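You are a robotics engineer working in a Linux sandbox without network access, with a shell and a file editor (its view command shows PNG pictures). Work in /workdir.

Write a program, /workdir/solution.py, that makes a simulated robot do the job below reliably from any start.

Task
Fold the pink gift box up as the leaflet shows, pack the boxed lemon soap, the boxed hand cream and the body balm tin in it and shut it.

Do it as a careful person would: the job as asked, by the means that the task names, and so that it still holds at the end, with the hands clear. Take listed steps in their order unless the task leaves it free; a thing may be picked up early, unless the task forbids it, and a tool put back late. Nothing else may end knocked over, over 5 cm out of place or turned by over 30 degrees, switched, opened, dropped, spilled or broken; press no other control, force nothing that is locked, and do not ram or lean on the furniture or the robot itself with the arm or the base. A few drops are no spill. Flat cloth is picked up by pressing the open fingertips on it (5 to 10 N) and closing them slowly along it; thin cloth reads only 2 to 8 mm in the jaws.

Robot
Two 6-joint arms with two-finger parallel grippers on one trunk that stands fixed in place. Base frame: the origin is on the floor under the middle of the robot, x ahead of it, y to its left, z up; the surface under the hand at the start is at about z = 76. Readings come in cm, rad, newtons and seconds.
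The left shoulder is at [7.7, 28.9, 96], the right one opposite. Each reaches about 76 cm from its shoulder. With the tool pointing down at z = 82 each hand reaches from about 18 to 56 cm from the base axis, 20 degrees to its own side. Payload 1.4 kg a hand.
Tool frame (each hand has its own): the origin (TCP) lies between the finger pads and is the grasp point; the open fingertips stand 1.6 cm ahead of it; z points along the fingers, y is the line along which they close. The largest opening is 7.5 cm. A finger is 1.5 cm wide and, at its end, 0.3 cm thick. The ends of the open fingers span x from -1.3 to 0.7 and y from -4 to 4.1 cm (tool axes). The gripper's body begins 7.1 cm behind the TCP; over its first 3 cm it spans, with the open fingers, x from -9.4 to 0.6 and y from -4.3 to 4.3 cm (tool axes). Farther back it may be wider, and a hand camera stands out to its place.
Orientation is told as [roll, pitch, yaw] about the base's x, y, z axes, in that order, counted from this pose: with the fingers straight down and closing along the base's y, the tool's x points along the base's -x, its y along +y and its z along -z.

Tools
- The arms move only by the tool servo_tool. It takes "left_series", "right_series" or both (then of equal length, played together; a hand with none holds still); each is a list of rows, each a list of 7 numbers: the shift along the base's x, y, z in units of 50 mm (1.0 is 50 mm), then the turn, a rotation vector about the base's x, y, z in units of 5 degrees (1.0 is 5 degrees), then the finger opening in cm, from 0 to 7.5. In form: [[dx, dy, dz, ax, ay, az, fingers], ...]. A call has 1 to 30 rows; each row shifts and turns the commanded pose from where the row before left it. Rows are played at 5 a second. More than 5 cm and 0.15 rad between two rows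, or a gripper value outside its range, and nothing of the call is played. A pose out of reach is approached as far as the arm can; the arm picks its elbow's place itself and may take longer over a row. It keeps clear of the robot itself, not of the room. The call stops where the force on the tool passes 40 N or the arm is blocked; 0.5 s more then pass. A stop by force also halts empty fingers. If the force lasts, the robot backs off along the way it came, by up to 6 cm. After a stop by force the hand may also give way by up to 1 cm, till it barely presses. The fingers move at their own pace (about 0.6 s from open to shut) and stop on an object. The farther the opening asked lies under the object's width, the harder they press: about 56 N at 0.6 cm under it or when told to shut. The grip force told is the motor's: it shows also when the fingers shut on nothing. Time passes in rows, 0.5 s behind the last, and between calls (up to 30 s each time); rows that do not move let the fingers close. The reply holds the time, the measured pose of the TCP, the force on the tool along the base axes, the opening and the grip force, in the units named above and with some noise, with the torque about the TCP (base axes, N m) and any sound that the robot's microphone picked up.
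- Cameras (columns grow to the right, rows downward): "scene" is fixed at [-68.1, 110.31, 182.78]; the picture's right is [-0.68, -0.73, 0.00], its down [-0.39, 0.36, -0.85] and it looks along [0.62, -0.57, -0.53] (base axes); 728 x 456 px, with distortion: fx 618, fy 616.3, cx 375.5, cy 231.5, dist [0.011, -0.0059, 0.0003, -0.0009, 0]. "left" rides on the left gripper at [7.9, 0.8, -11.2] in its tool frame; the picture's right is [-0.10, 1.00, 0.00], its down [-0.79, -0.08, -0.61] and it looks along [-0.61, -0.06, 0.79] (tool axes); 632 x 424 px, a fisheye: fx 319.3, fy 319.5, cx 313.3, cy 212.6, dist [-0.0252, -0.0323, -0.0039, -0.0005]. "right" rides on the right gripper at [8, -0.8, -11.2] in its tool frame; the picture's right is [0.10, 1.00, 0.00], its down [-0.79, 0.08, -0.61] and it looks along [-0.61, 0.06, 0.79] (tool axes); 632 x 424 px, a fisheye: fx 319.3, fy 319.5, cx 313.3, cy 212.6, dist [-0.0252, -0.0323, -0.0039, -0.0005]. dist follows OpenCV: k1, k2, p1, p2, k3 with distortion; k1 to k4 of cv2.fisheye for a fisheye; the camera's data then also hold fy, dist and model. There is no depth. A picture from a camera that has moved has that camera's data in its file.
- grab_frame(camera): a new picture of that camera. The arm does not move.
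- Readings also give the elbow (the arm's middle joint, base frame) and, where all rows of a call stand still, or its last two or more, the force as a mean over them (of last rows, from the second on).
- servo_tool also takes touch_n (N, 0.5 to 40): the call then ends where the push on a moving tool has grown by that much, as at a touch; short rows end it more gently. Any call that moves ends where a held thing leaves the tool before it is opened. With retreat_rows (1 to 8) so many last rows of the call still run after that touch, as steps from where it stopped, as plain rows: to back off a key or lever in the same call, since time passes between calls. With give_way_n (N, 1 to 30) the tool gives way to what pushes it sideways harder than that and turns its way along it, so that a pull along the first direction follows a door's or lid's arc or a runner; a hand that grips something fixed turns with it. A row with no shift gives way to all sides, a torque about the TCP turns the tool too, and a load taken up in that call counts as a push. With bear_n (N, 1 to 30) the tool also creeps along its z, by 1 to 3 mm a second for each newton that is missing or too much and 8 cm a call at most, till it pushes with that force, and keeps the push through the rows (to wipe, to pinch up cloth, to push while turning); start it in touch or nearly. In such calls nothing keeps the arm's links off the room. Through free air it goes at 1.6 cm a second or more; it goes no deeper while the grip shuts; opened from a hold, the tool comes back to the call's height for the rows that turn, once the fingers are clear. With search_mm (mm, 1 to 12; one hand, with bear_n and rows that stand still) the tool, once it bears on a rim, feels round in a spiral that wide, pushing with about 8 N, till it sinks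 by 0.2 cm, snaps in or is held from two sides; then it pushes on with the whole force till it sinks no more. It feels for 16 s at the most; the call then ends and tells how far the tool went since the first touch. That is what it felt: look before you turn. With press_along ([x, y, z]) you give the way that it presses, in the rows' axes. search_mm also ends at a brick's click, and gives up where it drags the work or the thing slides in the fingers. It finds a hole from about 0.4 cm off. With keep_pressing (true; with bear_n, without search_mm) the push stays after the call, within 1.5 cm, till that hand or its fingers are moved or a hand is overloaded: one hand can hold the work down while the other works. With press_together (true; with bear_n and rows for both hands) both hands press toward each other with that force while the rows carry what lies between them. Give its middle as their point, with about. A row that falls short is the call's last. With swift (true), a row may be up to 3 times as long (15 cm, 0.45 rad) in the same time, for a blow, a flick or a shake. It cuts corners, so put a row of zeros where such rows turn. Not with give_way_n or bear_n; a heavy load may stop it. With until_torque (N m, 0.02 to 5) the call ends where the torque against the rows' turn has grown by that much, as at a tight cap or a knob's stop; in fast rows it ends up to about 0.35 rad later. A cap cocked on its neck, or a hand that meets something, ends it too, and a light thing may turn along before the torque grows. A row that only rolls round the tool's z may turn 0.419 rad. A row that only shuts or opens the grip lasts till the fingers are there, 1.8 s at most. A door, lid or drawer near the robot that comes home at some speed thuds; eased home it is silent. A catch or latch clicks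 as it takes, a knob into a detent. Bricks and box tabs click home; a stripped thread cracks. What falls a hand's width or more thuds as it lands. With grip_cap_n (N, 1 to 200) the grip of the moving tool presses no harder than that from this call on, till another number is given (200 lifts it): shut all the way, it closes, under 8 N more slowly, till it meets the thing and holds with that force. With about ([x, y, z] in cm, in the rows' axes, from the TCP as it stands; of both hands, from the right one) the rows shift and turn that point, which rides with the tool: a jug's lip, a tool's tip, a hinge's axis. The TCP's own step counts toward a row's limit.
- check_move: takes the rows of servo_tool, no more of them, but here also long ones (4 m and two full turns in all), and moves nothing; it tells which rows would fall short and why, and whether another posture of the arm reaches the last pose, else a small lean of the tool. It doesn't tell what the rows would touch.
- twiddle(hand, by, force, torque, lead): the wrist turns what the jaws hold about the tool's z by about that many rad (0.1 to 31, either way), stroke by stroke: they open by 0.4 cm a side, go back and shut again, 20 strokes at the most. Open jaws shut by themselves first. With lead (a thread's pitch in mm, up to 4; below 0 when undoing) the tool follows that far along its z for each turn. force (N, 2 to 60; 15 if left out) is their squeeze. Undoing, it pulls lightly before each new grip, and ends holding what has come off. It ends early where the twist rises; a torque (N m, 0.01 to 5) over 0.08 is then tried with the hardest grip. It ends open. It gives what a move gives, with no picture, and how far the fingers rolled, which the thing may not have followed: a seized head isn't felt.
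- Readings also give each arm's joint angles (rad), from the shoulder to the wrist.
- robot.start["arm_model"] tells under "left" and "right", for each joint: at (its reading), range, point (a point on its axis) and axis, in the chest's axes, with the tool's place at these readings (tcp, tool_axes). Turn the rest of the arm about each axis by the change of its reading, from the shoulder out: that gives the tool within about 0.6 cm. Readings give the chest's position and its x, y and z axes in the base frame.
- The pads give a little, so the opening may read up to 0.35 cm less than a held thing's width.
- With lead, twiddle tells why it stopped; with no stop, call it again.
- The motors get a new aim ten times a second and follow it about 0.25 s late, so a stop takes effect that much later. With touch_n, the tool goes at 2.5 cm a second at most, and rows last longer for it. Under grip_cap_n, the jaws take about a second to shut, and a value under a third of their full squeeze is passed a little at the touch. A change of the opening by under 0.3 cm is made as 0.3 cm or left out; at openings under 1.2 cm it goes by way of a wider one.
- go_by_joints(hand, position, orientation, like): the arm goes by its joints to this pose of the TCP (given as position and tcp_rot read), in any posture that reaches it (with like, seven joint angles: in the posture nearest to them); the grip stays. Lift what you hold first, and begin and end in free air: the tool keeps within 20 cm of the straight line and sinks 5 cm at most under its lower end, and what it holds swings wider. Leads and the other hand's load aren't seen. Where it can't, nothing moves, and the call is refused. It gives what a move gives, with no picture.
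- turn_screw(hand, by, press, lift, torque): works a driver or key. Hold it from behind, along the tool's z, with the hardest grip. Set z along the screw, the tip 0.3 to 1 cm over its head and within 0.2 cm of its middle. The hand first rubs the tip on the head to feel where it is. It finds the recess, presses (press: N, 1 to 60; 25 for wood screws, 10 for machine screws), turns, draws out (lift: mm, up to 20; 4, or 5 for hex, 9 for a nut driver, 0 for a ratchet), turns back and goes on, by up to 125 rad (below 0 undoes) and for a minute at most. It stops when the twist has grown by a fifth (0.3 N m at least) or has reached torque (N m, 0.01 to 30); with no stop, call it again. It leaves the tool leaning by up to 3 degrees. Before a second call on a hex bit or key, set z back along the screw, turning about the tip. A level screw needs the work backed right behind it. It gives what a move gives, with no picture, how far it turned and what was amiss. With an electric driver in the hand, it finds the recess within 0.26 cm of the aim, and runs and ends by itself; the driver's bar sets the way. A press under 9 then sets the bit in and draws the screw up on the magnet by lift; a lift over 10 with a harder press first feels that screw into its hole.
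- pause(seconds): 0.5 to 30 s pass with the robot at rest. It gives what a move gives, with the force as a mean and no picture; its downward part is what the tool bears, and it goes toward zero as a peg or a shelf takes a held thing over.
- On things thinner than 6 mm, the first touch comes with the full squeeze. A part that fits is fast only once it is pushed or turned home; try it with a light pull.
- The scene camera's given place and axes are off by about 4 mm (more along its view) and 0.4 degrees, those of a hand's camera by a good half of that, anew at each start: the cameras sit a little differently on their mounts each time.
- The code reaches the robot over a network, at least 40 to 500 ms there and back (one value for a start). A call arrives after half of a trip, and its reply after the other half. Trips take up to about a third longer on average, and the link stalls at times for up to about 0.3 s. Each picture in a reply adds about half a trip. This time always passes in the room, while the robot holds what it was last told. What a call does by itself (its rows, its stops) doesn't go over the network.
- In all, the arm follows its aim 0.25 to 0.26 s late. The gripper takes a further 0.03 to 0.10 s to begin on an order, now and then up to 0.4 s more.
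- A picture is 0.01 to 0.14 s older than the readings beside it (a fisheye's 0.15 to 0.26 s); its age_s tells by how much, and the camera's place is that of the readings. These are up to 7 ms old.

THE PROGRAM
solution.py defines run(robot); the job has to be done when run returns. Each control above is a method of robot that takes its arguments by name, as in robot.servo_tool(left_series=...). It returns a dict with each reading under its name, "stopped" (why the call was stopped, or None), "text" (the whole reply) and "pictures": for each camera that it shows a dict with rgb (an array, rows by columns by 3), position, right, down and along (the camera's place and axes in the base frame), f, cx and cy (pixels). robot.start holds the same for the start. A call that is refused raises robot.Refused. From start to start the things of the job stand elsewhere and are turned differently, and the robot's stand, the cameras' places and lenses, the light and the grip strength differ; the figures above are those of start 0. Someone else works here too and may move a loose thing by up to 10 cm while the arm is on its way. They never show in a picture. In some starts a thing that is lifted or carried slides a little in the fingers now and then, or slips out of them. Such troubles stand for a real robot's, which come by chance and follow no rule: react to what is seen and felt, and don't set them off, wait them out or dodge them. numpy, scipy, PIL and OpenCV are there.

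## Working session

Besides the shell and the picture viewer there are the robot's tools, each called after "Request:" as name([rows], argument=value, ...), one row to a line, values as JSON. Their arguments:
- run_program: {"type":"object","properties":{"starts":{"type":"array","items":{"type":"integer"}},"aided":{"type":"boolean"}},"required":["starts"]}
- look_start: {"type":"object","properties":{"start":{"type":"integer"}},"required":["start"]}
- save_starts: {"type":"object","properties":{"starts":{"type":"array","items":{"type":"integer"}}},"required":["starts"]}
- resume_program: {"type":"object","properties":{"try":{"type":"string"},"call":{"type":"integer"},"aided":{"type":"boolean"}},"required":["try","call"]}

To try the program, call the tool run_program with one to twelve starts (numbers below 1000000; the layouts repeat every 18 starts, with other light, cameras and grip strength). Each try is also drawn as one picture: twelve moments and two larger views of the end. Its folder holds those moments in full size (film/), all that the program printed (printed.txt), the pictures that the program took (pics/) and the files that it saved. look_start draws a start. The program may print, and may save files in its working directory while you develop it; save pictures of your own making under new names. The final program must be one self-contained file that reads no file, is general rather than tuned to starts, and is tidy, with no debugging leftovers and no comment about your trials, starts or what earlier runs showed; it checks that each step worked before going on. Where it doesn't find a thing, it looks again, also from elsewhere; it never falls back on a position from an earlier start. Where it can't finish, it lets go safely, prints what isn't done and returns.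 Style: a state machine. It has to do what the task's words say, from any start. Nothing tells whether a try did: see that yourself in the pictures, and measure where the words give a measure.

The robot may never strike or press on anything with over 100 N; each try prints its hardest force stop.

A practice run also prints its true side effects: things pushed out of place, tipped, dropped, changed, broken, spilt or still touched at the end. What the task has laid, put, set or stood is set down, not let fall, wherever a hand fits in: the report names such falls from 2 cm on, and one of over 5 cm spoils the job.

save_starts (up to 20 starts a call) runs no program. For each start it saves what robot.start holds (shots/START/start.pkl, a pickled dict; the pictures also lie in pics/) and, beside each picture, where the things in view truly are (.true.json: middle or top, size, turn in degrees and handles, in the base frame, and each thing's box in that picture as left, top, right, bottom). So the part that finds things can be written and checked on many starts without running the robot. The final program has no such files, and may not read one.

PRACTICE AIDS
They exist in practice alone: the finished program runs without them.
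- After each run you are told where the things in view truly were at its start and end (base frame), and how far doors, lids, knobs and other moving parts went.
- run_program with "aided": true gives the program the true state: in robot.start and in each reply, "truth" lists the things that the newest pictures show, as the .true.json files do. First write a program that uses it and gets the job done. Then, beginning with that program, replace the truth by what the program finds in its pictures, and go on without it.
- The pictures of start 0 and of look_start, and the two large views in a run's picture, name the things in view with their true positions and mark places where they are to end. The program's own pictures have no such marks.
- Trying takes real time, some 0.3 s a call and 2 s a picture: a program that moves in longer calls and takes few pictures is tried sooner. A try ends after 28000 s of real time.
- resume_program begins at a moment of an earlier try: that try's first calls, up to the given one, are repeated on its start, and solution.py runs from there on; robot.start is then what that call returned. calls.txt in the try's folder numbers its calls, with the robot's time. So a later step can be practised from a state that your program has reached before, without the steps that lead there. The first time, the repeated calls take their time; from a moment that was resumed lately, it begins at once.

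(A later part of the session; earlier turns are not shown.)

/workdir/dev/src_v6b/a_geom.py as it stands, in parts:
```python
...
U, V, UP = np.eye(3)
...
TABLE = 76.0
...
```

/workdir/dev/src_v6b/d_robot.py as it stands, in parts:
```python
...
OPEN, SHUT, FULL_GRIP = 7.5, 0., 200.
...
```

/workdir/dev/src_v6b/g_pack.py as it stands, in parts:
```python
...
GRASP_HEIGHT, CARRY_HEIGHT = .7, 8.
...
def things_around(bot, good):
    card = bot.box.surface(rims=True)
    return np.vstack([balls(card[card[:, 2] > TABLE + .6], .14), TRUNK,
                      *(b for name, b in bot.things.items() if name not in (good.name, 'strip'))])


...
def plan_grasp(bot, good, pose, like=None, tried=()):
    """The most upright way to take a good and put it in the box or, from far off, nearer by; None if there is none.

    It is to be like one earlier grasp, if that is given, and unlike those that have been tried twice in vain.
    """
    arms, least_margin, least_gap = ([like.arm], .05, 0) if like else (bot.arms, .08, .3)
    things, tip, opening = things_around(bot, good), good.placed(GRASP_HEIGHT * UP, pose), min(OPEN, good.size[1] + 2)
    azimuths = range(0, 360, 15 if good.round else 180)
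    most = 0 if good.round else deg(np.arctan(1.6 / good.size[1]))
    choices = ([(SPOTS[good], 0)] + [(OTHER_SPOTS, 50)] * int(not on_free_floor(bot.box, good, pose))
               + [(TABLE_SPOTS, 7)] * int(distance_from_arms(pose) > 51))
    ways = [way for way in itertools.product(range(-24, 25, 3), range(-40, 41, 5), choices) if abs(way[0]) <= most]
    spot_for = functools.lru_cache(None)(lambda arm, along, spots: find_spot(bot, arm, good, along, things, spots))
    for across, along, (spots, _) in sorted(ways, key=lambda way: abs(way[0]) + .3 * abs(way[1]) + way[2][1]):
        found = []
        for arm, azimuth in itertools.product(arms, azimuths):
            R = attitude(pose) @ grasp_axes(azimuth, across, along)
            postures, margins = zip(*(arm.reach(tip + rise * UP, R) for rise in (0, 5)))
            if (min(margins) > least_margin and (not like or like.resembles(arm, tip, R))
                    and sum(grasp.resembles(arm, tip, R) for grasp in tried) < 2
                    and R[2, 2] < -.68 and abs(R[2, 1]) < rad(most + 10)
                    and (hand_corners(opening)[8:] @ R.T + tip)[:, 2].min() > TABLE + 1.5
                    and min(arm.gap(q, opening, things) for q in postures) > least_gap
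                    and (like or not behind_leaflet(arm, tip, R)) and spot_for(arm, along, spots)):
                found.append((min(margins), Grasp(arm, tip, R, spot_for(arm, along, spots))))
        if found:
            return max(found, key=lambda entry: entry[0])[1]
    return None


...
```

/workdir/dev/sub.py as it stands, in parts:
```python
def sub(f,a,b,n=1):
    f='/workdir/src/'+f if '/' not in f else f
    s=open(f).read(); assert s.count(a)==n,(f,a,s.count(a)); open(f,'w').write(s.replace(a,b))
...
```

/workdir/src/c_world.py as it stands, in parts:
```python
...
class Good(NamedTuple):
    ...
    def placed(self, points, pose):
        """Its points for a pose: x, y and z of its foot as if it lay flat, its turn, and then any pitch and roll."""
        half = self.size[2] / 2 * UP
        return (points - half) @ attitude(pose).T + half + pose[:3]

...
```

```bash
cd /workdir/dev; export OMP_NUM_THREADS=1; cat > /tmp/ed.py <<'E'
from sub import *
sub('g_pack.py','''    things, tip, opening = things_around(bot, good), good.placed(GRASP_HEIGHT * UP, pose), min(OPEN, good.size[1] + 2)
''','''    things, tip, opening = things_around(bot, good), good.placed(GRASP_HEIGHT * UP, pose), min(OPEN, good.size[1] + 2)
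    tip[2] = max(tip[2], TABLE + GRASP_HEIGHT)
''')
E
PYTHONPATH=. python3 /tmp/ed.py; grep -n "TABLE =\|TABLE," ../src/a_geom.py | head -3; ./build.sh; time ./mockall.sh
```

```text
25:TABLE = 76.0
built
0 ok END DONE calls 557 sim 1002 real 20
2 ok END DONE calls 502 sim 930 real 16
1 ok END DONE calls 519 sim 934 real 62
3 ok END DONE calls 496 sim 898 real 28
4 ok END DONE calls 481 sim 876 real 14
5 ok END DONE calls 486 sim 890 real 14
6 ok END DONE calls 481 sim 881 real 15
7 ok END DONE calls 491 sim 908 real 15
8 ok END DONE calls 480 sim 880 real 16
10 ok END DONE calls 502 sim 917 real 14
11 ok END DONE calls 491 sim 891 real 15
9 ok END DONE calls 522 sim 938 real 47
13 ok END DONE calls 488 sim 881 real 14
12 ok END DONE calls 500 sim 921 real 24
14 ok END DONE calls 490 sim 889 real 14
15 ok END DONE calls 490 sim 895 real 14
16 ok END DONE calls 518 sim 943 real 17
17 ok END DONE calls 501 sim 906 real 15
real	3m16.679s
user	6m18.551s
sys	0m2.277s
```

Request:
run_program(starts=[234,236,237,239,240,241,242,243,245,250], aided=true)

```text
start 234: the program ran to its end; ended at 1419 s after 747 calls; force stops 2, the hardest at 42 N; side effects: none; picture: runs/113_start234/film.png
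truly, at the start (base frame, cm): pink gift box middle [43.7, -10.3, 76.1], turned 151.0 degrees; boxed lemon soap middle [68.1, -18.4, 78.3], turned 91.0 degrees; pink gift box inside top [43.7, -10.4, 76.3], turned 151.0 degrees; boxed hand cream middle [68.4, -4.4, 78.3], turned 91.0 degrees; body balm tin middle [68.7, 8.0, 78.2], turned 89.0 degrees; pink gift box back wall middle [38.2, -20.0, 76.1], turned to -0.0 degrees (shut 90.0, open 0.0); pink gift box lid middle [33.0, -29.4, 76.1], turned to -0.0 degrees (shut 90.0, open 0.0); pink gift box right front ear middle [39.1, 5.3, 76.1], turned to -0.0 degrees (shut 90.0, open 0.0); pink gift box right back ear middle [28.1, -14.2, 76.1], turned to 0.0 degrees (shut 90.0, open 0.0); pink gift box right lid wing middle [23.5, -24.4, 76.1], turned to 0.0 degrees (shut 90.0, open 0.0); pink gift box right side middle [33.5, -4.5, 76.1], turned to 0.0 degrees (shut 90.0, open 0.0); pink gift box left lid wing middle [42.1, -34.9, 76.1], turned to 0.0 degrees (shut 90.0, open 0.0); pink gift box left back ear middle [48.4, -25.7, 76.1], turned to 0.0 degrees (shut 90.0, open 0.0); pink gift box lid flap middle [27.9, -38.3, 76.1], turned to 0.0 degrees (shut 90.0, open 0.0); pink gift box front wall middle [49.3, -0.5, 76.1], turned to -0.0 degrees (shut 90.0, open 0.0); pink gift box wall top middle [50.7, 2.0, 76.1], turned to -0.0 degrees (shut 90.0, open 0.0)
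truly, at the end (base frame, cm): pink gift box middle [33.2, -5.9, 76.1], turned -180.0 degrees; boxed lemon soap middle [30.9, -10.0, 77.6], turned -180.0 degrees; pink gift box inside top [33.2, -6.1, 76.3], turned -180.0 degrees; boxed hand cream middle [38.2, -5.9, 77.6], turned -90.0 degrees; body balm tin middle [30.5, -2.4, 77.5], turned -122.0 degrees; pink gift box lid flap middle [33.4, -26.8, 94.5], turned to 63.0 degrees (shut 90.0, open 0.0); pink gift box lid middle [33.4, -23.2, 86.0], turned to 17.8 degrees (shut 90.0, open 0.0); pink gift box right lid wing middle [24.2, -21.9, 87.3], turned to 76.2 degrees (shut 90.0, open 0.0); pink gift box left lid wing middle [42.1, -21.7, 87.4], turned to 89.6 degrees (shut 90.0, open 0.0); pink gift box wall top middle [33.2, 2.5, 81.3], turned to 85.6 degrees (shut 90.0, open 0.0); pink gift box right front ear middle [26.9, 2.4, 78.7], turned to 89.6 degrees (shut 90.0, open 0.0); pink gift box front wall middle [33.2, 2.8, 78.7], turned to 89.5 degrees (shut 90.0, open 0.0); pink gift box inner wall middle [33.2, 2.1, 78.8], turned to 93.6 degrees (shut 90.0, open 0.0); pink gift box back wall middle [33.3, -16.6, 77.7], turned to 37.6 degrees (shut 90.0, open 0.0); pink gift box right back ear middle [27.0, -14.4, 78.7], turned to 86.7 degrees (shut 90.0, open 0.0); pink gift box left back ear middle [39.7, -14.3, 78.7], turned to 87.0 degrees (shut 90.0, open 0.0)
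truly, parts that move: pink gift box back wall turns from 90 (shut) to 0 (open) degrees: -0 at the start, -2 to 91.1 on the way, 37.6 at the end; pink gift box lid turns from 90 (shut) to 0 (open) degrees: -0 at the start, -1.1 to 40.9 on the way, 17.8 at the end; pink gift box right front ear turns from 90 (shut) to 0 (open) degrees: -0 at the start, -17.1 to 151.7 on the way, 89.6 at the end; pink gift box right back ear turns from 90 (shut) to 0 (open) degrees: 0 at the start, -17.1 to 149.8 on the way, 86.7 at the end; pink gift box right lid wing turns from 90 (shut) to 0 (open) degrees: 0 at the start, 0 to 153.4 on the way, 76.2 at the end; pink gift box right side turns from 90 (shut) to 0 (open) degrees: 0 at the start, 0 to 142.4 on the way, 89.2 at the end; pink gift box left lid wing turns from 90 (shut) to 0 (open) degrees: 0 at the start, 0 to 154.6 on the way, 89.6 at the end; pink gift box left back ear turns from 90 (shut) to 0 (open) degrees: 0 at the start, -19.1 to 150.2 on the way, 87 at the end

start 236: the program ran to its end; ended at 1218 s after 577 calls; force stops 1, the hardest at 40 N; side effects: none; picture: runs/113_start236/film.png
truly, at the start (base frame, cm): pink gift box middle [34.8, 12.8, 76.1], turned -177.0 degrees; boxed lemon soap middle [56.8, -17.3, 78.3], turned 91.0 degrees; pink gift box inside top [34.8, 12.6, 76.3], turned -177.0 degrees; boxed hand cream middle [57.0, -3.3, 78.3], turned 91.0 degrees; body balm tin middle [57.2, 9.2, 78.2], turned 89.0 degrees; pink gift box right side middle [23.1, 12.2, 76.1], turned to 0.0 degrees (shut 90.0, open 0.0); pink gift box front wall middle [34.3, 24.0, 76.1], turned to -0.0 degrees (shut 90.0, open 0.0); pink gift box right front ear middle [22.6, 23.5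, 76.1], turned to -0.0 degrees (shut 90.0, open 0.0); pink gift box wall top middle [34.2, 26.9, 76.1], turned to -0.0 degrees (shut 90.0, open 0.0); pink gift box back wall middle [35.4, 1.6, 76.1], turned to -0.0 degrees (shut 90.0, open 0.0); pink gift box right lid wing middle [25.2, -10.0, 76.1], turned to 0.0 degrees (shut 90.0, open 0.0); pink gift box right back ear middle [23.7, 1.1, 76.1], turned to 0.0 degrees (shut 90.0, open 0.0); pink gift box inner wall middle [34.0, 29.7, 76.1], turned to -0.0 degrees (shut 90.0, open 0.0); pink gift box left side middle [46.5, 13.3, 76.1], turned to 0.0 degrees (shut 90.0, open 0.0); pink gift box lid middle [35.9, -9.1, 76.1], turned to 0.0 degrees (shut 90.0, open 0.0); pink gift box left front ear middle [46.0, 24.6, 76.1], turned to -0.0 degrees (shut 90.0, open 0.0)
truly, at the end (base frame, cm): pink gift box middle [32.6, -2.1, 76.1], turned 180.0 degrees; pink gift box wall top middle [32.6, 6.2, 81.3], turned to 85.2 degrees (shut 90.0, open 0.0); pink gift box right front ear middle [26.4, 6.3, 78.7], turned to 89.6 degrees (shut 90.0, open 0.0); pink gift box front wall middle [32.6, 6.6, 78.7], turned to 89.5 degrees (shut 90.0, open 0.0); pink gift box inner wall middle [32.6, 5.9, 78.8], turned to 94.0 degrees (shut 90.0, open 0.0); pink gift box lid flap middle [32.6, 5.4, 78.7], turned to 86.9 degrees (shut 90.0, open 0.0); pink gift box right side middle [23.4, -2.1, 78.7], turned to 90.2 degrees (shut 90.0, open 0.0); pink gift box right lid wing middle [23.8, -2.4, 79.1], turned to 89.0 degrees (shut 90.0, open 0.0); pink gift box lid middle [32.6, -2.8, 81.0], turned to 93.0 degrees (shut 90.0, open 0.0); pink gift box back wall middle [32.5, -10.9, 78.7], turned to 88.4 degrees (shut 90.0, open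 0.0); pink gift box left side middle [41.8, -2.2, 78.7], turned to 89.4 degrees (shut 90.0, open 0.0); gift box leaflet middle [46.0, 54.8, 89.3], turned -93.0 degrees; rubber mallet middle [63.0, -43.5, 78.9], turned 2.0 degrees
truly, parts that move: pink gift box right side turns from 90 (shut) to 0 (open) degrees: 0 at the start, 0 to 143.9 on the way, 90.2 at the end; pink gift box front wall turns from 90 (shut) to 0 (open) degrees: -0 at the start, -0.3 to 90.8 on the way, 89.5 at the end; pink gift box right front ear turns from 90 (shut) to 0 (open) degrees: -0 at the start, -21.1 to 149.3 on the way, 89.6 at the end; pink gift box wall top turns from 90 (shut) to 0 (open) degrees: -0 at the start, -0.3 to 88.4 on the way, 85.2 at the end; pink gift box back wall turns from 90 (shut) to 0 (open) degrees: -0 at the start, -2.1 to 90.5 on the way, 88.4 at the end; pink gift box right lid wing turns from 90 (shut) to 0 (open) degrees: 0 at the start, 0 to 153.2 on the way, 89 at the end; pink gift box right back ear turns from 90 (shut) to 0 (open) degrees: 0 at the start, -21 to 149.8 on the way, 89.5 at the end; pink gift box inner wall turns from 90 (shut) to 0 (open) degrees: -0 at the start, -0 to 127.1 on the way, 94 at the end

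start 237: the program ran to its end; ended at 1038 s after 574 calls; force stops 0; side effects: none; picture: runs/113_start237/film.png
truly, at the start (base frame, cm): pink gift box middle [26.9, 4.2, 76.1], turned -155.0 degrees; boxed lemon soap middle [50.9, 14.9, 78.3], turned -80.0 degrees; pink gift box inside top [27.0, 4.0, 76.3], turned -155.0 degrees; boxed hand cream middle [52.8, 1.1, 78.3], turned -80.0 degrees; body balm tin middle [54.4, -11.3, 78.2], turned -82.0 degrees; pink gift box left front ear middle [32.9, 19.3, 76.1], turned to -0.0 degrees (shut 90.0, open 0.0); pink gift box left side middle [37.6, 9.1, 76.1], turned to 0.0 degrees (shut 90.0, open 0.0); pink gift box lid middle [36.1, -15.7, 76.1], turned to 0.0 degrees (shut 90.0, open 0.0); pink gift box back wall middle [31.6, -6.0, 76.1], turned to -0.0 degrees (shut 90.0, open 0.0); pink gift box right lid wing middle [26.6, -20.5, 76.1], turned to 0.0 degrees (shut 90.0, open 0.0); pink gift box right back ear middle [21.0, -10.9, 76.1], turned to 0.0 degrees (shut 90.0, open 0.0); pink gift box front wall middle [22.2, 14.4, 76.1], turned to -0.0 degrees (shut 90.0, open 0.0); pink gift box wall top middle [21.0, 17.0, 76.1], turned to -0.0 degrees (shut 90.0, open 0.0); pink gift box inner wall middle [19.8, 19.6, 76.1], turned to -0.0 degrees (shut 90.0, open 0.0); pink gift box left lid wing middle [46.0, -11.6, 76.1], turned to 0.0 degrees (shut 90.0, open 0.0); pink gift box lid flap middle [40.4, -25.0, 76.1], turned to 0.0 degrees (shut 90.0, open 0.0)
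truly, at the end (base frame, cm): pink gift box middle [32.9, -2.6, 76.1], turned -180.0 degrees; pink gift box wall top middle [32.9, 5.8, 81.3], turned to 79.8 degrees (shut 90.0, open 0.0); pink gift box right front ear middle [26.7, 5.7, 78.7], turned to 89.6 degrees (shut 90.0, open 0.0); pink gift box front wall middle [32.8, 6.1, 78.7], turned to 89.5 degrees (shut 90.0, open 0.0); pink gift box inner wall middle [32.9, 5.4, 78.9], turned to 99.3 degrees (shut 90.0, open 0.0); pink gift box lid flap middle [32.9, 5.0, 78.8], turned to 87.3 degrees (shut 90.0, open 0.0); pink gift box right side middle [23.8, -2.7, 78.7], turned to 90.5 degrees (shut 90.0, open 0.0); pink gift box right lid wing middle [24.2, -3.0, 79.1], turned to 88.8 degrees (shut 90.0, open 0.0); pink gift box lid middle [32.9, -3.2, 81.1], turned to 92.6 degrees (shut 90.0, open 0.0); pink gift box back wall middle [33.0, -11.3, 78.7], turned to 88.6 degrees (shut 90.0, open 0.0); gift box leaflet middle [36.4, 51.2, 89.3], turned -83.0 degrees; pink gift box left side middle [42.1, -2.5, 78.7], turned to 89.4 degrees (shut 90.0, open 0.0); gift board middle [52.6, 2.5, 76.5], turned -82.0 degrees; rubber mallet middle [58.0, -43.8, 78.9], turned 3.0 degrees; lipstick cap middle [63.8, 10.6, 80.6], turned 174.0 degrees; lipstick cap middle [63.7, 8.1, 81.6], turned 172.0 degrees
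truly, parts that move: pink gift box left front ear turns from 90 (shut) to 0 (open) degrees: -0 at the start, -26.6 to 148.7 on the way, 89.6 at the end; pink gift box left side turns from 90 (shut) to 0 (open) degrees: 0 at the start, 0 to 145.9 on the way, 89.4 at the end; pink gift box lid turns from 90 (shut) to 0 (open) degrees: 0 at the start, -2.3 to 92.6 on the way, 92.6 at the end; pink gift box back wall turns from 90 (shut) to 0 (open) degrees: -0 at the start, -2 to 90.5 on the way, 88.6 at the end; pink gift box right lid wing turns from 90 (shut) to 0 (open) degrees: 0 at the start, 0 to 153.4 on the way, 88.8 at the end; pink gift box right back ear turns from 90 (shut) to 0 (open) degrees: 0 at the start, -27.9 to 149.8 on the way, 89.5 at the end; pink gift box front wall turns from 90 (shut) to 0 (open) degrees: -0 at the start, -0.3 to 90.6 on the way, 89.5 at the end; pink gift box wall top turns from 90 (shut) to 0 (open) degrees: -0 at the start, -0.3 to 81.3 on the way, 79.8 at the end

start 239: the program ran to its end; ended at 1069 s after 587 calls; force stops 0; side effects: none; picture: runs/113_start239/film.png
truly, at the start (base frame, cm): pink gift box middle [35.7, -5.3, 76.1], turned -178.0 degrees; boxed lemon soap middle [58.9, 0.0, 78.3], turned -98.0 degrees; pink gift box inside top [35.7, -5.4, 76.3], turned -178.0 degrees; boxed hand cream middle [56.5, -13.8, 78.3], turned -98.0 degrees; body balm tin middle [54.4, -26.2, 78.2], turned -100.0 degrees; pink gift box lid middle [36.6, -27.2, 76.1], turned to 0.0 degrees (shut 90.0, open 0.0); pink gift box right front ear middle [23.5, 5.5, 76.1], turned to -0.0 degrees (shut 90.0, open 0.0); pink gift box front wall middle [35.2, 6.0, 76.1], turned to -0.0 degrees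 (shut 90.0, open 0.0); pink gift box wall top middle [35.1, 8.8, 76.1], turned to -0.0 degrees (shut 90.0, open 0.0); pink gift box right lid wing middle [26.0, -28.0, 76.1], turned to 0.0 degrees (shut 90.0, open 0.0); pink gift box right side middle [24.0, -5.8, 76.1], turned to 0.0 degrees (shut 90.0, open 0.0); pink gift box back wall middle [36.2, -16.5, 76.1], turned to -0.0 degrees (shut 90.0, open 0.0); pink gift box inner wall middle [35.0, 11.7, 76.1], turned to -0.0 degrees (shut 90.0, open 0.0); pink gift box lid flap middle [37.1, -37.4, 76.1], turned to 0.0 degrees (shut 90.0, open 0.0); pink gift box left lid wing middle [47.3, -27.0, 76.1], turned to 0.0 degrees (shut 90.0, open 0.0); pink gift box right back ear middle [24.5, -16.9, 76.1], turned to 0.0 degrees (shut 90.0, open 0.0)
truly, at the end (base frame, cm): pink gift box wall top middle [32.7, 2.8, 81.3], turned to 82.9 degrees (shut 90.0, open 0.0); pink gift box right front ear middle [26.5, 2.4, 78.7], turned to 89.6 degrees (shut 90.0, open 0.0); pink gift box front wall middle [32.7, 3.1, 78.7], turned to 89.5 degrees (shut 90.0, open 0.0); pink gift box inner wall middle [32.8, 2.4, 78.8], turned to 96.2 degrees (shut 90.0, open 0.0); pink gift box back wall middle [33.7, -14.2, 78.7], turned to 89.8 degrees (shut 90.0, open 0.0); pink gift box right back ear middle [27.3, -14.2, 78.7], turned to 89.6 degrees (shut 90.0, open 0.0); pink gift box left back ear middle [40.0, -13.6, 78.7], turned to 89.6 degrees (shut 90.0, open 0.0); gift box leaflet middle [45.7, 42.0, 89.3], turned -96.0 degrees; pink gift box right side middle [24.0, -6.1, 78.7], turned to 89.5 degrees (shut 90.0, open 0.0); pink gift box right lid wing middle [24.5, -6.3, 78.9], turned to 88.2 degrees (shut 90.0, open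 0.0); pink gift box lid middle [33.2, -6.1, 80.9], turned to 92.5 degrees (shut 90.0, open 0.0); pink gift box left lid wing middle [41.9, -5.4, 78.9], turned to 90.1 degrees (shut 90.0, open 0.0); pink gift box left side middle [42.4, -5.1, 78.7], turned to 89.5 degrees (shut 90.0, open 0.0); gift board middle [57.1, -12.4, 76.5], turned -101.0 degrees; eye pencil middle [66.9, -16.8, 83.5], turned -89.0 degrees
truly, parts that move: pink gift box lid turns from 90 (shut) to 0 (open) degrees: 0 at the start, -4 to 92.5 on the way, 92.5 at the end; pink gift box right front ear turns from 90 (shut) to 0 (open) degrees: -0 at the start, -14.2 to 151.1 on the way, 89.6 at the end; pink gift box front wall turns from 90 (shut) to 0 (open) degrees: -0 at the start, -0.1 to 90.7 on the way, 89.5 at the end; pink gift box wall top turns from 90 (shut) to 0 (open) degrees: -0 at the start, -0 to 85.4 on the way, 82.9 at the end; pink gift box right lid wing turns from 90 (shut) to 0 (open) degrees: 0 at the start, 0 to 152.7 on the way, 88.2 at the end; pink gift box right side turns from 90 (shut) to 0 (open) degrees: 0 at the start, 0 to 141.5 on the way, 89.5 at the end; pink gift box back wall turns from 90 (shut) to 0 (open) degrees: -0 at the start, -2 to 90.5 on the way, 89.8 at the end; pink gift box inner wall turns from 90 (shut) to 0 (open) degrees: -0 at the start, -0 to 127.7 on the way, 96.2 at the end

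start 240: the program ran to its end; ended at 1073 s after 546 calls; force stops 1, the hardest at 40 N; side effects: none; picture: runs/113_start240/film.png
truly, at the start (base frame, cm): pink gift box middle [37.3, -0.8, 76.1], turned 165.0 degrees; boxed lemon soap middle [60.7, 3.9, 78.3], turned -92.0 degrees; pink gift box inside top [37.3, -1.0, 76.3], turned 165.0 degrees; boxed hand cream middle [59.8, -10.1, 78.3], turned -92.0 degrees; body balm tin middle [59.0, -22.6, 78.2], turned -94.0 degrees; pink gift box back wall middle [34.5, -11.7, 76.1], turned to -0.0 degrees (shut 90.0, open 0.0); pink gift box right front ear middle [28.9, 13.0, 76.1], turned to -0.0 degrees (shut 90.0, open 0.0); pink gift box right side middle [26.0, 2.1, 76.1], turned to 0.0 degrees (shut 90.0, open 0.0); pink gift box lid middle [31.8, -22.0, 76.1], turned to -0.0 degrees (shut 90.0, open 0.0); pink gift box right back ear middle [23.2, -8.7, 76.1], turned to 0.0 degrees (shut 90.0, open 0.0); pink gift box right lid wing middle [21.4, -19.7, 76.1], turned to 0.0 degrees (shut 90.0, open 0.0); pink gift box front wall middle [40.2, 10.0, 76.1], turned to -0.0 degrees (shut 90.0, open 0.0); pink gift box left lid wing middle [42.0, -25.1, 76.1], turned to 0.0 degrees (shut 90.0, open 0.0); pink gift box wall top middle [40.9, 12.8, 76.1], turned to -0.0 degrees (shut 90.0, open 0.0); pink gift box left back ear middle [45.8, -14.6, 76.1], turned to 0.0 degrees (shut 90.0, open 0.0); pink gift box lid flap middle [29.2, -32.0, 76.1], turned to 0.0 degrees (shut 90.0, open 0.0)
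truly, at the end (base frame, cm): pink gift box middle [32.8, -2.3, 76.1], turned 180.0 degrees; pink gift box wall top middle [32.8, 6.0, 81.3], turned to 83.4 degrees (shut 90.0, open 0.0); pink gift box right front ear middle [26.6, 6.0, 78.7], turned to 89.6 degrees (shut 90.0, open 0.0); pink gift box front wall middle [32.8, 6.4, 78.7], turned to 89.5 degrees (shut 90.0, open 0.0); pink gift box inner wall middle [32.8, 5.6, 78.8], turned to 95.7 degrees (shut 90.0, open 0.0); pink gift box lid flap middle [32.8, 5.3, 78.8], turned to 88.1 degrees (shut 90.0, open 0.0); pink gift box right lid wing middle [24.1, -2.6, 79.1], turned to 89.3 degrees (shut 90.0, open 0.0); pink gift box right side middle [23.6, -2.3, 78.7], turned to 90.0 degrees (shut 90.0, open 0.0); pink gift box lid middle [32.8, -2.9, 81.1], turned to 92.0 degrees (shut 90.0, open 0.0); gift box leaflet middle [44.9, 43.5, 89.3], turned -72.0 degrees; pink gift box back wall middle [32.8, -11.0, 78.7], turned to 89.2 degrees (shut 90.0, open 0.0); pink gift box right back ear middle [26.5, -10.6, 78.7], turned to 89.6 degrees (shut 90.0, open 0.0); pink gift box left side middle [42.0, -2.4, 78.7], turned to 89.4 degrees (shut 90.0, open 0.0)
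truly, parts that move: pink gift box back wall turns from 90 (shut) to 0 (open) degrees: -0 at the start, -2 to 90.5 on the way, 89.2 at the end; pink gift box right front ear turns from 90 (shut) to 0 (open) degrees: -0 at the start, -15.9 to 152 on the way, 89.6 at the end; pink gift box right side turns from 90 (shut) to 0 (open) degrees: 0 at the start, 0 to 142 on the way, 90 at the end; pink gift box lid turns from 90 (shut) to 0 (open) degrees: -0 at the start, -1.5 to 92 on the way, 92 at the end; pink gift box right back ear turns from 90 (shut) to 0 (open) degrees: 0 at the start, -15.9 to 150 on the way, 89.6 at the end; pink gift box right lid wing turns from 90 (shut) to 0 (open) degrees: 0 at the start, 0 to 154.3 on the way, 89.3 at the end; pink gift box front wall turns from 90 (shut) to 0 (open) degrees: -0 at the start, -0.1 to 90.8 on the way, 89.5 at the end; pink gift box left lid wing turns from 90 (shut) to 0 (open) degrees: 0 at the start, -0.8 to 154.4 on the way, 89.5 at the end

start 241: the program ran to its end; ended at 1167 s after 581 calls; force stops 0; side effects: none; picture: runs/113_start241/film.png
truly, at the start (base frame, cm): pink gift box middle [31.6, 9.5, 76.1], turned -171.0 degrees; boxed lemon soap middle [56.9, 21.0, 78.3], turned -89.0 degrees; pink gift box inside top [31.7, 9.3, 76.3], turned -171.0 degrees; boxed hand cream middle [56.7, 7.0, 78.3], turned -89.0 degrees; body balm tin middle [56.5, -5.5, 78.2], turned -91.0 degrees; pink gift box right back ear middle [21.9, -3.4, 76.1], turned to 0.0 degrees (shut 90.0, open 0.0); pink gift box wall top middle [29.3, 23.4, 76.1], turned to -0.0 degrees (shut 90.0, open 0.0); pink gift box inner wall middle [28.9, 26.2, 76.1], turned to -0.0 degrees (shut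 90.0, open 0.0); pink gift box front wall middle [29.8, 20.6, 76.1], turned to -0.0 degrees (shut 90.0, open 0.0); pink gift box right lid wing middle [24.8, -14.2, 76.1], turned to 0.0 degrees (shut 90.0, open 0.0); pink gift box left front ear middle [41.3, 22.5, 76.1], turned to -0.0 degrees (shut 90.0, open 0.0); pink gift box back wall middle [33.5, -1.6, 76.1], turned to -0.0 degrees (shut 90.0, open 0.0); pink gift box lid middle [35.2, -12.1, 76.1], turned to 0.0 degrees (shut 90.0, open 0.0); pink gift box right side middle [20.1, 7.6, 76.1], turned to 0.0 degrees (shut 90.0, open 0.0); pink gift box left side middle [43.2, 11.4, 76.1], turned to 0.0 degrees (shut 90.0, open 0.0); pink gift box right front ear middle [18.3, 18.7, 76.1], turned to -0.0 degrees (shut 90.0, open 0.0)
truly, at the end (base frame, cm): pink gift box middle [32.9, -2.0, 76.1], turned -179.0 degrees; pink gift box wall top middle [32.8, 6.4, 81.3], turned to 80.9 degrees (shut 90.0, open 0.0); pink gift box right front ear middle [26.6, 6.3, 78.7], turned to 89.6 degrees (shut 90.0, open 0.0); pink gift box front wall middle [32.8, 6.7, 78.7], turned to 89.5 degrees (shut 90.0, open 0.0); pink gift box inner wall middle [32.8, 6.0, 78.8], turned to 98.2 degrees (shut 90.0, open 0.0); pink gift box lid flap middle [32.8, 5.6, 78.9], turned to 88.8 degrees (shut 90.0, open 0.0); pink gift box right lid wing middle [24.3, -2.3, 79.2], turned to 92.4 degrees (shut 90.0, open 0.0); pink gift box right side middle [23.8, -2.1, 78.7], turned to 89.8 degrees (shut 90.0, open 0.0); pink gift box lid middle [32.9, -2.5, 81.1], turned to 91.3 degrees (shut 90.0, open 0.0); pink gift box back wall middle [33.0, -10.7, 78.7], turned to 89.4 degrees (shut 90.0, open 0.0); pink gift box right back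 ear middle [26.7, -10.4, 78.7], turned to 89.6 degrees (shut 90.0, open 0.0); pink gift box left side middle [42.1, -1.9, 78.7], turned to 89.3 degrees (shut 90.0, open 0.0); gift board middle [56.7, 8.5, 76.5], turned -91.0 degrees; rubber mallet middle [63.0, -38.5, 78.9], turned 2.0 degrees
truly, parts that move: pink gift box right back ear turns from 90 (shut) to 0 (open) degrees: 0 at the start, -27.9 to 150 on the way, 89.6 at the end; pink gift box wall top turns from 90 (shut) to 0 (open) degrees: -0 at the start, -0.1 to 83.8 on the way, 80.9 at the end; pink gift box inner wall turns from 90 (shut) to 0 (open) degrees: -0 at the start, -0 to 130.4 on the way, 98.2 at the end; pink gift box front wall turns from 90 (shut) to 0 (open) degrees: -0 at the start, -0.1 to 90.5 on the way, 89.5 at the end; pink gift box right lid wing turns from 90 (shut) to 0 (open) degrees: 0 at the start, -0.2 to 155.7 on the way, 92.4 at the end; pink gift box left front ear turns from 90 (shut) to 0 (open) degrees: -0 at the start, -29.2 to 146.9 on the way, 89.6 at the end; pink gift box back wall turns from 90 (shut) to 0 (open) degrees: -0 at the start, -2.1 to 90.5 on the way, 89.4 at the end; pink gift box lid turns from 90 (shut) to 0 (open) degrees: 0 at the start, -1.2 to 91.3 on the way, 91.3 at the end

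start 242: the program ran to its end; ended at 1037 s after 538 calls; force stops 0; side effects: none; picture: runs/113_start242/film.png
truly, at the start (base frame, cm): pink gift box middle [38.9, 0.4, 76.1], turned 162.0 degrees; boxed lemon soap middle [63.6, 15.7, 78.3], turned -98.0 degrees; pink gift box inside top [38.8, 0.2, 76.3], turned 162.0 degrees; boxed hand cream middle [61.3, 1.9, 78.3], turned -98.0 degrees; body balm tin middle [59.1, -10.4, 78.2], turned -100.0 degrees; pink gift box lid middle [32.1, -20.5, 76.1], turned to -0.0 degrees (shut 90.0, open 0.0); pink gift box right front ear middle [31.2, 14.7, 76.1], turned to -0.0 degrees (shut 90.0, open 0.0); pink gift box back wall middle [35.4, -10.3, 76.1], turned to -0.0 degrees (shut 90.0, open 0.0); pink gift box right lid wing middle [21.8, -17.5, 76.1], turned to 0.0 degrees (shut 90.0, open 0.0); pink gift box right back ear middle [24.3, -6.6, 76.1], turned to 0.0 degrees (shut 90.0, open 0.0); pink gift box inner wall middle [44.1, 16.5, 76.1], turned to -0.0 degrees (shut 90.0, open 0.0); pink gift box wall top middle [43.2, 13.8, 76.1], turned to -0.0 degrees (shut 90.0, open 0.0); pink gift box front wall middle [42.3, 11.1, 76.1], turned to -0.0 degrees (shut 90.0, open 0.0); pink gift box left lid wing middle [42.2, -24.1, 76.1], turned to 0.0 degrees (shut 90.0, open 0.0); pink gift box lid flap middle [29.0, -30.2, 76.1], turned to 0.0 degrees (shut 90.0, open 0.0); pink gift box left back ear middle [46.6, -13.8, 76.1], turned to 0.0 degrees (shut 90.0, open 0.0)
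truly, at the end (base frame, cm): pink gift box middle [32.7, -2.3, 76.1], turned 180.0 degrees; pink gift box wall top middle [32.8, 6.0, 81.3], turned to 85.1 degrees (shut 90.0, open 0.0); pink gift box right front ear middle [26.6, 6.0, 78.7], turned to 89.6 degrees (shut 90.0, open 0.0); pink gift box front wall middle [32.8, 6.4, 78.7], turned to 89.5 degrees (shut 90.0, open 0.0); pink gift box inner wall middle [32.8, 5.6, 78.8], turned to 94.1 degrees (shut 90.0, open 0.0); pink gift box right side middle [23.6, -2.3, 78.7], turned to 89.9 degrees (shut 90.0, open 0.0); pink gift box right lid wing middle [24.0, -2.6, 79.0], turned to 88.3 degrees (shut 90.0, open 0.0); pink gift box lid middle [32.7, -2.9, 81.0], turned to 92.4 degrees (shut 90.0, open 0.0); pink gift box back wall middle [32.7, -11.0, 78.7], turned to 89.4 degrees (shut 90.0, open 0.0); pink gift box left side middle [41.9, -2.4, 78.7], turned to 89.4 degrees (shut 90.0, open 0.0); gift box leaflet middle [50.2, 52.0, 89.3], turned -92.0 degrees
truly, parts that move: pink gift box lid turns from 90 (shut) to 0 (open) degrees: -0 at the start, -0.8 to 92.4 on the way, 92.4 at the end; pink gift box right front ear turns from 90 (shut) to 0 (open) degrees: -0 at the start, -16.3 to 150.5 on the way, 89.6 at the end; pink gift box back wall turns from 90 (shut) to 0 (open) degrees: -0 at the start, -2 to 90.5 on the way, 89.4 at the end; pink gift box right lid wing turns from 90 (shut) to 0 (open) degrees: 0 at the start, -0.3 to 152.9 on the way, 88.3 at the end; pink gift box right back ear turns from 90 (shut) to 0 (open) degrees: 0 at the start, -16.3 to 149.7 on the way, 89.6 at the end; pink gift box inner wall turns from 90 (shut) to 0 (open) degrees: -0 at the start, -0 to 126.3 on the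 way, 94.1 at the end; pink gift box wall top turns from 90 (shut) to 0 (open) degrees: -0 at the start, -0 to 87.8 on the way, 85.1 at the end; pink gift box front wall turns from 90 (shut) to 0 (open) degrees: -0 at the start, -0.1 to 91.1 on the way, 89.5 at the end

start 243: the program ran to its end; ended at 1278 s after 619 calls; force stops 1, the hardest at 40 N; side effects: none; picture: runs/113_start243/film.png
truly, at the start (base frame, cm): pink gift box middle [26.3, 5.5, 76.1], turned -175.0 degrees; boxed lemon soap middle [49.7, -7.5, 78.3], turned 83.0 degrees; pink gift box inside top [26.3, 5.3, 76.3], turned -175.0 degrees; boxed hand cream middle [52.0, 6.3, 78.3], turned 83.0 degrees; body balm tin middle [54.0, 18.7, 78.2], turned 81.0 degrees; pink gift box front wall middle [25.3, 16.7, 76.1], turned to -0.0 degrees (shut 90.0, open 0.0); pink gift box back wall middle [27.2, -5.7, 76.1], turned to -0.0 degrees (shut 90.0, open 0.0); pink gift box wall top middle [25.1, 19.5, 76.1], turned to -0.0 degrees (shut 90.0, open 0.0); pink gift box lid middle [28.1, -16.4, 76.1], turned to 0.0 degrees (shut 90.0, open 0.0); pink gift box left back ear middle [38.9, -4.7, 76.1], turned to 0.0 degrees (shut 90.0, open 0.0); pink gift box left lid wing middle [38.8, -15.8, 76.1], turned to 0.0 degrees (shut 90.0, open 0.0); pink gift box left front ear middle [37.0, 17.7, 76.1], turned to -0.0 degrees (shut 90.0, open 0.0); pink gift box inner wall middle [24.9, 22.4, 76.1], turned to -0.0 degrees (shut 90.0, open 0.0); pink gift box left side middle [38.0, 6.5, 76.1], turned to 0.0 degrees (shut 90.0, open 0.0); pink gift box right front ear middle [13.7, 15.7, 76.1], turned to -0.0 degrees (shut 90.0, open 0.0); pink gift box lid flap middle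 [29.0, -26.6, 76.1], turned to 0.0 degrees (shut 90.0, open 0.0)
truly, at the end (base frame, cm): pink gift box middle [33.1, -2.1, 76.1], turned -180.0 degrees; pink gift box wall top middle [33.0, 6.2, 81.3], turned to 87.3 degrees (shut 90.0, open 0.0); pink gift box right front ear middle [26.8, 6.2, 78.7], turned to 89.6 degrees (shut 90.0, open 0.0); pink gift box front wall middle [33.0, 6.5, 78.7], turned to 89.4 degrees (shut 90.0, open 0.0); pink gift box inner wall middle [33.0, 5.8, 78.8], turned to 91.9 degrees (shut 90.0, open 0.0); pink gift box lid flap middle [33.0, 5.5, 78.8], turned to 88.9 degrees (shut 90.0, open 0.0); pink gift box right lid wing middle [24.4, -2.4, 79.1], turned to 89.0 degrees (shut 90.0, open 0.0); pink gift box right side middle [23.9, -2.2, 78.7], turned to 89.3 degrees (shut 90.0, open 0.0); pink gift box lid middle [33.1, -2.7, 81.1], turned to 91.2 degrees (shut 90.0, open 0.0); pink gift box back wall middle [33.1, -10.8, 78.7], turned to 89.8 degrees (shut 90.0, open 0.0); gift box leaflet middle [38.8, 48.6, 89.3], turned -81.0 degrees; pink gift box right back ear middle [26.8, -10.5, 78.7], turned to 89.6 degrees (shut 90.0, open 0.0); pink gift box left side middle [42.3, -2.1, 78.7], turned to 89.3 degrees (shut 90.0, open 0.0); gift board middle [51.9, 4.8, 76.5], turned 81.0 degrees; rubber mallet middle [58.0, -48.5, 78.9], turned 2.0 degrees; eye pencil middle [61.9, -6.8, 83.5], turned -89.0 degrees
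truly, parts that move: pink gift box front wall turns from 90 (shut) to 0 (open) degrees: -0 at the start, -0.2 to 91 on the way, 89.4 at the end; pink gift box back wall turns from 90 (shut) to 0 (open) degrees: -0 at the start, -2 to 90.5 on the way, 89.8 at the end; pink gift box wall top turns from 90 (shut) to 0 (open) degrees: -0 at the start, -0 to 90.2 on the way, 87.3 at the end; pink gift box lid turns from 90 (shut) to 0 (open) degrees: 0 at the start, -0.8 to 91.2 on the way, 91.2 at the end; pink gift box left back ear turns from 90 (shut) to 0 (open) degrees: 0 at the start, -23.3 to 150.1 on the way, 89.6 at the end; pink gift box left lid wing turns from 90 (shut) to 0 (open) degrees: 0 at the start, 0 to 154.7 on the way, 89.6 at the end; pink gift box left front ear turns from 90 (shut) to 0 (open) degrees: -0 at the start, -23.4 to 149.7 on the way, 89.6 at the end; pink gift box inner wall turns from 90 (shut) to 0 (open) degrees: -0 at the start, -0 to 125.7 on the way, 91.9 at the end

start 245: the program ran to its end; ended at 1073 s after 560 calls; force stops 0; side effects: none; picture: runs/113_start245/film.png
truly, at the start (base frame, cm): pink gift box middle [30.2, -13.5, 76.1], turned -169.0 degrees; boxed lemon soap middle [53.9, 2.3, 78.3], turned -89.0 degrees; pink gift box inside top [30.2, -13.7, 76.3], turned -169.0 degrees; boxed hand cream middle [53.7, -11.7, 78.3], turned -89.0 degrees; body balm tin middle [53.5, -24.2, 78.2], turned -91.0 degrees; pink gift box inner wall middle [27.0, 3.1, 76.1], turned to -0.0 degrees (shut 90.0, open 0.0); pink gift box wall top middle [27.6, 0.3, 76.1], turned to -0.0 degrees (shut 90.0, open 0.0); pink gift box back wall middle [32.3, -24.6, 76.1], turned to -0.0 degrees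 (shut 90.0, open 0.0); pink gift box front wall middle [28.1, -2.5, 76.1], turned to -0.0 degrees (shut 90.0, open 0.0); pink gift box right back ear middle [20.8, -26.7, 76.1], turned to 0.0 degrees (shut 90.0, open 0.0); pink gift box lid middle [34.3, -35.1, 76.1], turned to 0.0 degrees (shut 90.0, open 0.0); pink gift box right lid wing middle [23.9, -37.4, 76.1], turned to 0.0 degrees (shut 90.0, open 0.0); pink gift box left front ear middle [39.6, -0.3, 76.1], turned to -0.0 degrees (shut 90.0, open 0.0); pink gift box right front ear middle [16.6, -4.7, 76.1], turned to -0.0 degrees (shut 90.0, open 0.0); pink gift box left back ear middle [43.8, -22.3, 76.1], turned to 0.0 degrees (shut 90.0, open 0.0); pink gift box right side middle [18.7, -15.7, 76.1], turned to 0.0 degrees (shut 90.0, open 0.0)
truly, at the end (base frame, cm): pink gift box middle [33.1, -6.0, 76.1], turned -176.0 degrees; pink gift box wall top middle [32.5, 2.4, 81.3], turned to 86.3 degrees (shut 90.0, open 0.0); pink gift box right front ear middle [26.3, 1.9, 78.7], turned to 89.6 degrees (shut 90.0, open 0.0); pink gift box front wall middle [32.5, 2.7, 78.7], turned to 89.4 degrees (shut 90.0, open 0.0); pink gift box inner wall middle [32.6, 2.0, 78.8], turned to 92.8 degrees (shut 90.0, open 0.0); gift box leaflet middle [37.8, 42.2, 89.3], turned -75.0 degrees; pink gift box back wall middle [33.7, -14.6, 78.7], turned to 89.5 degrees (shut 90.0, open 0.0); pink gift box right back ear middle [27.4, -14.7, 78.7], turned to 89.6 degrees (shut 90.0, open 0.0); pink gift box right side middle [24.0, -6.6, 78.7], turned to 89.9 degrees (shut 90.0, open 0.0); pink gift box right lid wing middle [24.4, -6.8, 79.0], turned to 89.1 degrees (shut 90.0, open 0.0); pink gift box lid middle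 [33.2, -6.5, 81.0], turned to 92.2 degrees (shut 90.0, open 0.0); pink gift box left side middle [42.3, -5.3, 78.7], turned to 89.4 degrees (shut 90.0, open 0.0); eye pencil middle [61.9, -16.8, 83.5], turned -89.0 degrees; gift board middle [54.1, -10.3, 76.5], turned -92.0 degrees; lip crayon middle [64.4, -16.7, 82.7], turned -91.0 degrees; blusher brush middle [66.4, -17.1, 83.3], turned -89.0 degrees
truly, parts that move: pink gift box inner wall turns from 90 (shut) to 0 (open) degrees: -0 at the start, -0 to 129.8 on the way, 92.8 at the end; pink gift box wall top turns from 90 (shut) to 0 (open) degrees: -0 at the start, -0.1 to 89 on the way, 86.3 at the end; pink gift box back wall turns from 90 (shut) to 0 (open) degrees: -0 at the start, -1.9 to 90.5 on the way, 89.5 at the end; pink gift box front wall turns from 90 (shut) to 0 (open) degrees: -0 at the start, -0.3 to 90.6 on the way, 89.4 at the end; pink gift box right back ear turns from 90 (shut) to 0 (open) degrees: 0 at the start, -23.3 to 149.8 on the way, 89.6 at the end; pink gift box lid turns from 90 (shut) to 0 (open) degrees: 0 at the start, -1.7 to 92.2 on the way, 92.2 at the end; pink gift box right lid wing turns from 90 (shut) to 0 (open) degrees: 0 at the start, 0 to 153.7 on the way, 89.1 at the end; pink gift box left front ear turns from 90 (shut) to 0 (open) degrees: -0 at the start, -27.9 to 149.6 on the way, 89.6 at the end

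start 250: the program ran to its end; ended at 1178 s after 598 calls; force stops 0; side effects: none; picture: runs/113_start250/film.png
truly, at the start (base frame, cm): pink gift box middle [29.8, -14.9, 76.1], turned -160.0 degrees; boxed lemon soap middle [56.6, 7.1, 78.3], turned -85.0 degrees; pink gift box inside top [29.9, -15.1, 76.3], turned -160.0 degrees; boxed hand cream middle [57.4, -6.9, 78.3], turned -85.0 degrees; body balm tin middle [58.0, -19.3, 78.2], turned -87.0 degrees; pink gift box back wall middle [33.8, -25.5, 76.1], turned to -0.0 degrees (shut 90.0, open 0.0); pink gift box inner wall middle [23.9, 0.9, 76.1], turned to 0.0 degrees (shut 90.0, open 0.0); pink gift box wall top middle [24.9, -1.7, 76.1], turned to -0.0 degrees (shut 90.0, open 0.0); pink gift box front wall middle [25.9, -4.4, 76.1], turned to -0.0 degrees (shut 90.0, open 0.0); pink gift box left back ear middle [44.7, -21.3, 76.1], turned to 0.0 degrees (shut 90.0, open 0.0); pink gift box left front ear middle [36.8, -0.3, 76.1], turned to -0.0 degrees (shut 90.0, open 0.0); pink gift box right back ear middle [22.8, -29.5, 76.1], turned to 0.0 degrees (shut 90.0, open 0.0); pink gift box left side middle [40.8, -10.8, 76.1], turned to 0.0 degrees (shut 90.0, open 0.0); pink gift box lid middle [37.5, -35.5, 76.1], turned to 0.0 degrees (shut 90.0, open 0.0); pink gift box right side middle [18.8, -19.0, 76.1], turned to 0.0 degrees (shut 90.0, open 0.0); pink gift box left lid wing middle [47.6, -32.1, 76.1], turned to 0.0 degrees (shut 90.0, open 0.0)
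truly, at the end (base frame, cm): pink gift box middle [33.5, -5.5, 76.1], turned -178.0 degrees; pink gift box wall top middle [33.2, 2.8, 81.3], turned to 85.9 degrees (shut 90.0, open 0.0); pink gift box right front ear middle [26.9, 2.6, 78.7], turned to 89.6 degrees (shut 90.0, open 0.0); pink gift box front wall middle [33.2, 3.2, 78.7], turned to 89.4 degrees (shut 90.0, open 0.0); pink gift box lid flap middle [33.2, 2.0, 79.3], turned to 87.6 degrees (shut 90.0, open 0.0); pink gift box inner wall middle [33.2, 2.5, 78.8], turned to 93.3 degrees (shut 90.0, open 0.0); gift box leaflet middle [45.3, 37.7, 89.3], turned -85.0 degrees; pink gift box back wall middle [33.8, -14.3, 78.7], turned to 87.5 degrees (shut 90.0, open 0.0); pink gift box right back ear middle [27.4, -14.1, 78.7], turned to 89.4 degrees (shut 90.0, open 0.0); pink gift box right lid wing middle [24.8, -6.2, 79.3], turned to 89.2 degrees (shut 90.0, open 0.0); pink gift box right side middle [24.3, -5.8, 78.7], turned to 89.5 degrees (shut 90.0, open 0.0); pink gift box lid middle [33.5, -6.2, 81.3], turned to 92.0 degrees (shut 90.0, open 0.0); pink gift box left side middle [42.6, -5.2, 78.7], turned to 89.4 degrees (shut 90.0, open 0.0)
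truly, parts that move: pink gift box back wall turns from 90 (shut) to 0 (open) degrees: -0 at the start, -2.1 to 90.5 on the way, 87.5 at the end; pink gift box inner wall turns from 90 (shut) to 0 (open) degrees: 0 at the start, 0 to 125.9 on the way, 93.3 at the end; pink gift box wall top turns from 90 (shut) to 0 (open) degrees: -0 at the start, -0 to 88.6 on the way, 85.9 at the end; pink gift box front wall turns from 90 (shut) to 0 (open) degrees: -0 at the start, -0.1 to 90.9 on the way, 89.4 at the end; pink gift box left back ear turns from 90 (shut) to 0 (open) degrees: 0 at the start, -27.9 to 150.2 on the way, 89.4 at the end; pink gift box left front ear turns from 90 (shut) to 0 (open) degrees: -0 at the start, -27.9 to 145.2 on the way, 89.6 at the end; pink gift box right back ear turns from 90 (shut) to 0 (open) degrees: 0 at the start, -9 to 150.8 on the way, 89.4 at the end; pink gift box left side turns from 90 (shut) to 0 (open) degrees: 0 at the start, 0 to 146.6 on the way, 89.4 at the end
```

```bash
cd /workdir; grep -E "TEXT|Setback|Stopped|END|While" runs/113_*/log.txt | cut -c6-220
```

```text
113_start234/log.txt:  TEXT 352 heard: click, click
113_start234/log.txt:  TEXT 665 stopped in row 2 (right hand): the force on the tool passed its limit at 42 [0.0, 6.96] [1. 2.]
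113_start234/log.txt:Setback: stopped in row 2 (right hand): the force on the tool passed its limit at 42 N (the readings are from after the stop); the commanded pose is now the measured one.
113_start234/log.txt:  TEXT 672 resync right [-1.   0.2  1.1] [ 0.1 -0.1  0.1]
113_start234/log.txt:  TEXT 714 stopped in row 3 (right hand): the force on the tool passed its limit at 40 [0.0, 7.04] [0. 1.]
113_start234/log.txt:Setback: stopped in row 3 (right hand): the force on the tool passed its limit at 40 N (the readings are from after the stop); the commanded pose is now the measured one.
113_start234/log.txt:Stopped: shutting the lid was tried 3 times. Not done: the lid is shut.
113_start234/log.txt:END LID calls 747 sim 1418 real 1272 fw90 wt86 iw94 bw38 l18 f63 Fs89? Ffe90 Fbe87? Fw90 Ns89? Nfe90 Nbe87 Nw76
113_start236/log.txt:  TEXT 76 stopped in row 4 (right hand): the force on the tool passed its limit at 40 [7.0, 5.86] [0. 1.]
113_start236/log.txt:Setback: stopped in row 4 (right hand): the force on the tool passed its limit at 40 N (the readings are from after the stop); the commanded pose is now the measured one.
113_start236/log.txt:  TEXT 353 stopped in row 3 (left hand): the held thing left the tool; the commanded p [2.44, 0.0] [1. 1.]
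113_start236/log.txt:  TEXT 367 heard: click, click
113_start236/log.txt:END DONE calls 577 sim 1218 real 1062 fw90 wt85 iw94 bw88 l93 f87 Fs89? Ffe90 Fbe90? Fw90? Ns90 Nfe90 Nbe90 Nw89
113_start237/log.txt:  TEXT 354 stopped in row 2 (left hand): the held thing left the tool; the commanded p [1.91, 0.0] [0. 1.]
113_start237/log.txt:  TEXT 367 heard: click, click
113_start237/log.txt:END DONE calls 574 sim 1038 real 1019 fw90 wt80 iw99 bw89 l93 f87 Fs89? Ffe90 Fbe90 Fw90? Ns90 Nfe90? Nbe90 Nw89
113_start239/log.txt:  TEXT 334 heard: click, click
113_start239/log.txt:Setback: the near wing is not seen.
113_start239/log.txt:END DONE calls 587 sim 1069 real 1044 fw90 wt83 iw96 bw90 l92? f88 Fs90? Ffe90 Fbe90 Fw90? Ns90 Nfe90 Nbe90 Nw88?
113_start240/log.txt:  TEXT 38 stopped in row 4 (right hand): the force on the tool passed its limit at 40 [7.48, 6.03] [0. 3.]
113_start240/log.txt:Setback: stopped in row 4 (right hand): the force on the tool passed its limit at 40 N (the readings are from after the stop); the commanded pose is now the measured one.
113_start240/log.txt:  TEXT 340 heard: click, click
113_start240/log.txt:END DONE calls 546 sim 1073 real 1009 fw90 wt83 iw96 bw89 l92 f88 Fs89? Ffe90 Fbe90? Fw90? Ns90 Nfe90 Nbe90 Nw89
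113_start241/log.txt:  TEXT 358 heard: click, click
113_start241/log.txt:END DONE calls 581 sim 1167 real 1072 fw90 wt81 iw98 bw89 l91 f89 Fs89? Ffe90 Fbe90 Fw90 Ns90 Nfe90? Nbe90 Nw92
113_start242/log.txt:  TEXT 331 heard: click, click
113_start242/log.txt:END DONE calls 538 sim 1037 real 940 fw90 wt85 iw94 bw89 l92 f88 Fs89? Ffe90 Fbe90 Fw89? Ns90 Nfe90 Nbe90? Nw88
113_start243/log.txt:  TEXT 234 stopped (right hand): the force on the tool passed its limit at 40 N (the r [0.0, 0.0] [4. 0.]
113_start243/log.txt:  TEXT 239 resync right [0.5 0.2 1.1] [ 0.1 -0.   0.4]
113_start243/log.txt:  TEXT 397 stopped in row 3 (left hand): the held thing left the tool; the commanded p [3.33, 0.0] [2. 1.]
113_start243/log.txt:  TEXT 411 heard: click, click
113_start243/log.txt:END DONE calls 619 sim 1277 real 1229 fw89 wt87 iw92 bw90 l91 f89 Fs89? Ffe90 Fbe90 Fw90? Ns89 Nfe90? Nbe90 Nw89
113_start245/log.txt:  TEXT 338 heard: click, click
113_start245/log.txt:END DONE calls 560 sim 1072 real 1027 fw89 wt86 iw93 bw90 l92 f88 Fs89? Ffe90? Fbe90 Fw90 Ns90 Nfe90? Nbe90 Nw89
113_start250/log.txt:  TEXT 349 heard: click, click
113_start250/log.txt:END DONE calls 598 sim 1178 real 1087 fw89 wt86 iw93 bw88 l92? f88 Fs89? Ffe90 Fbe89 Fw89? Ns90 Nfe90? Nbe89 Nw89
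```

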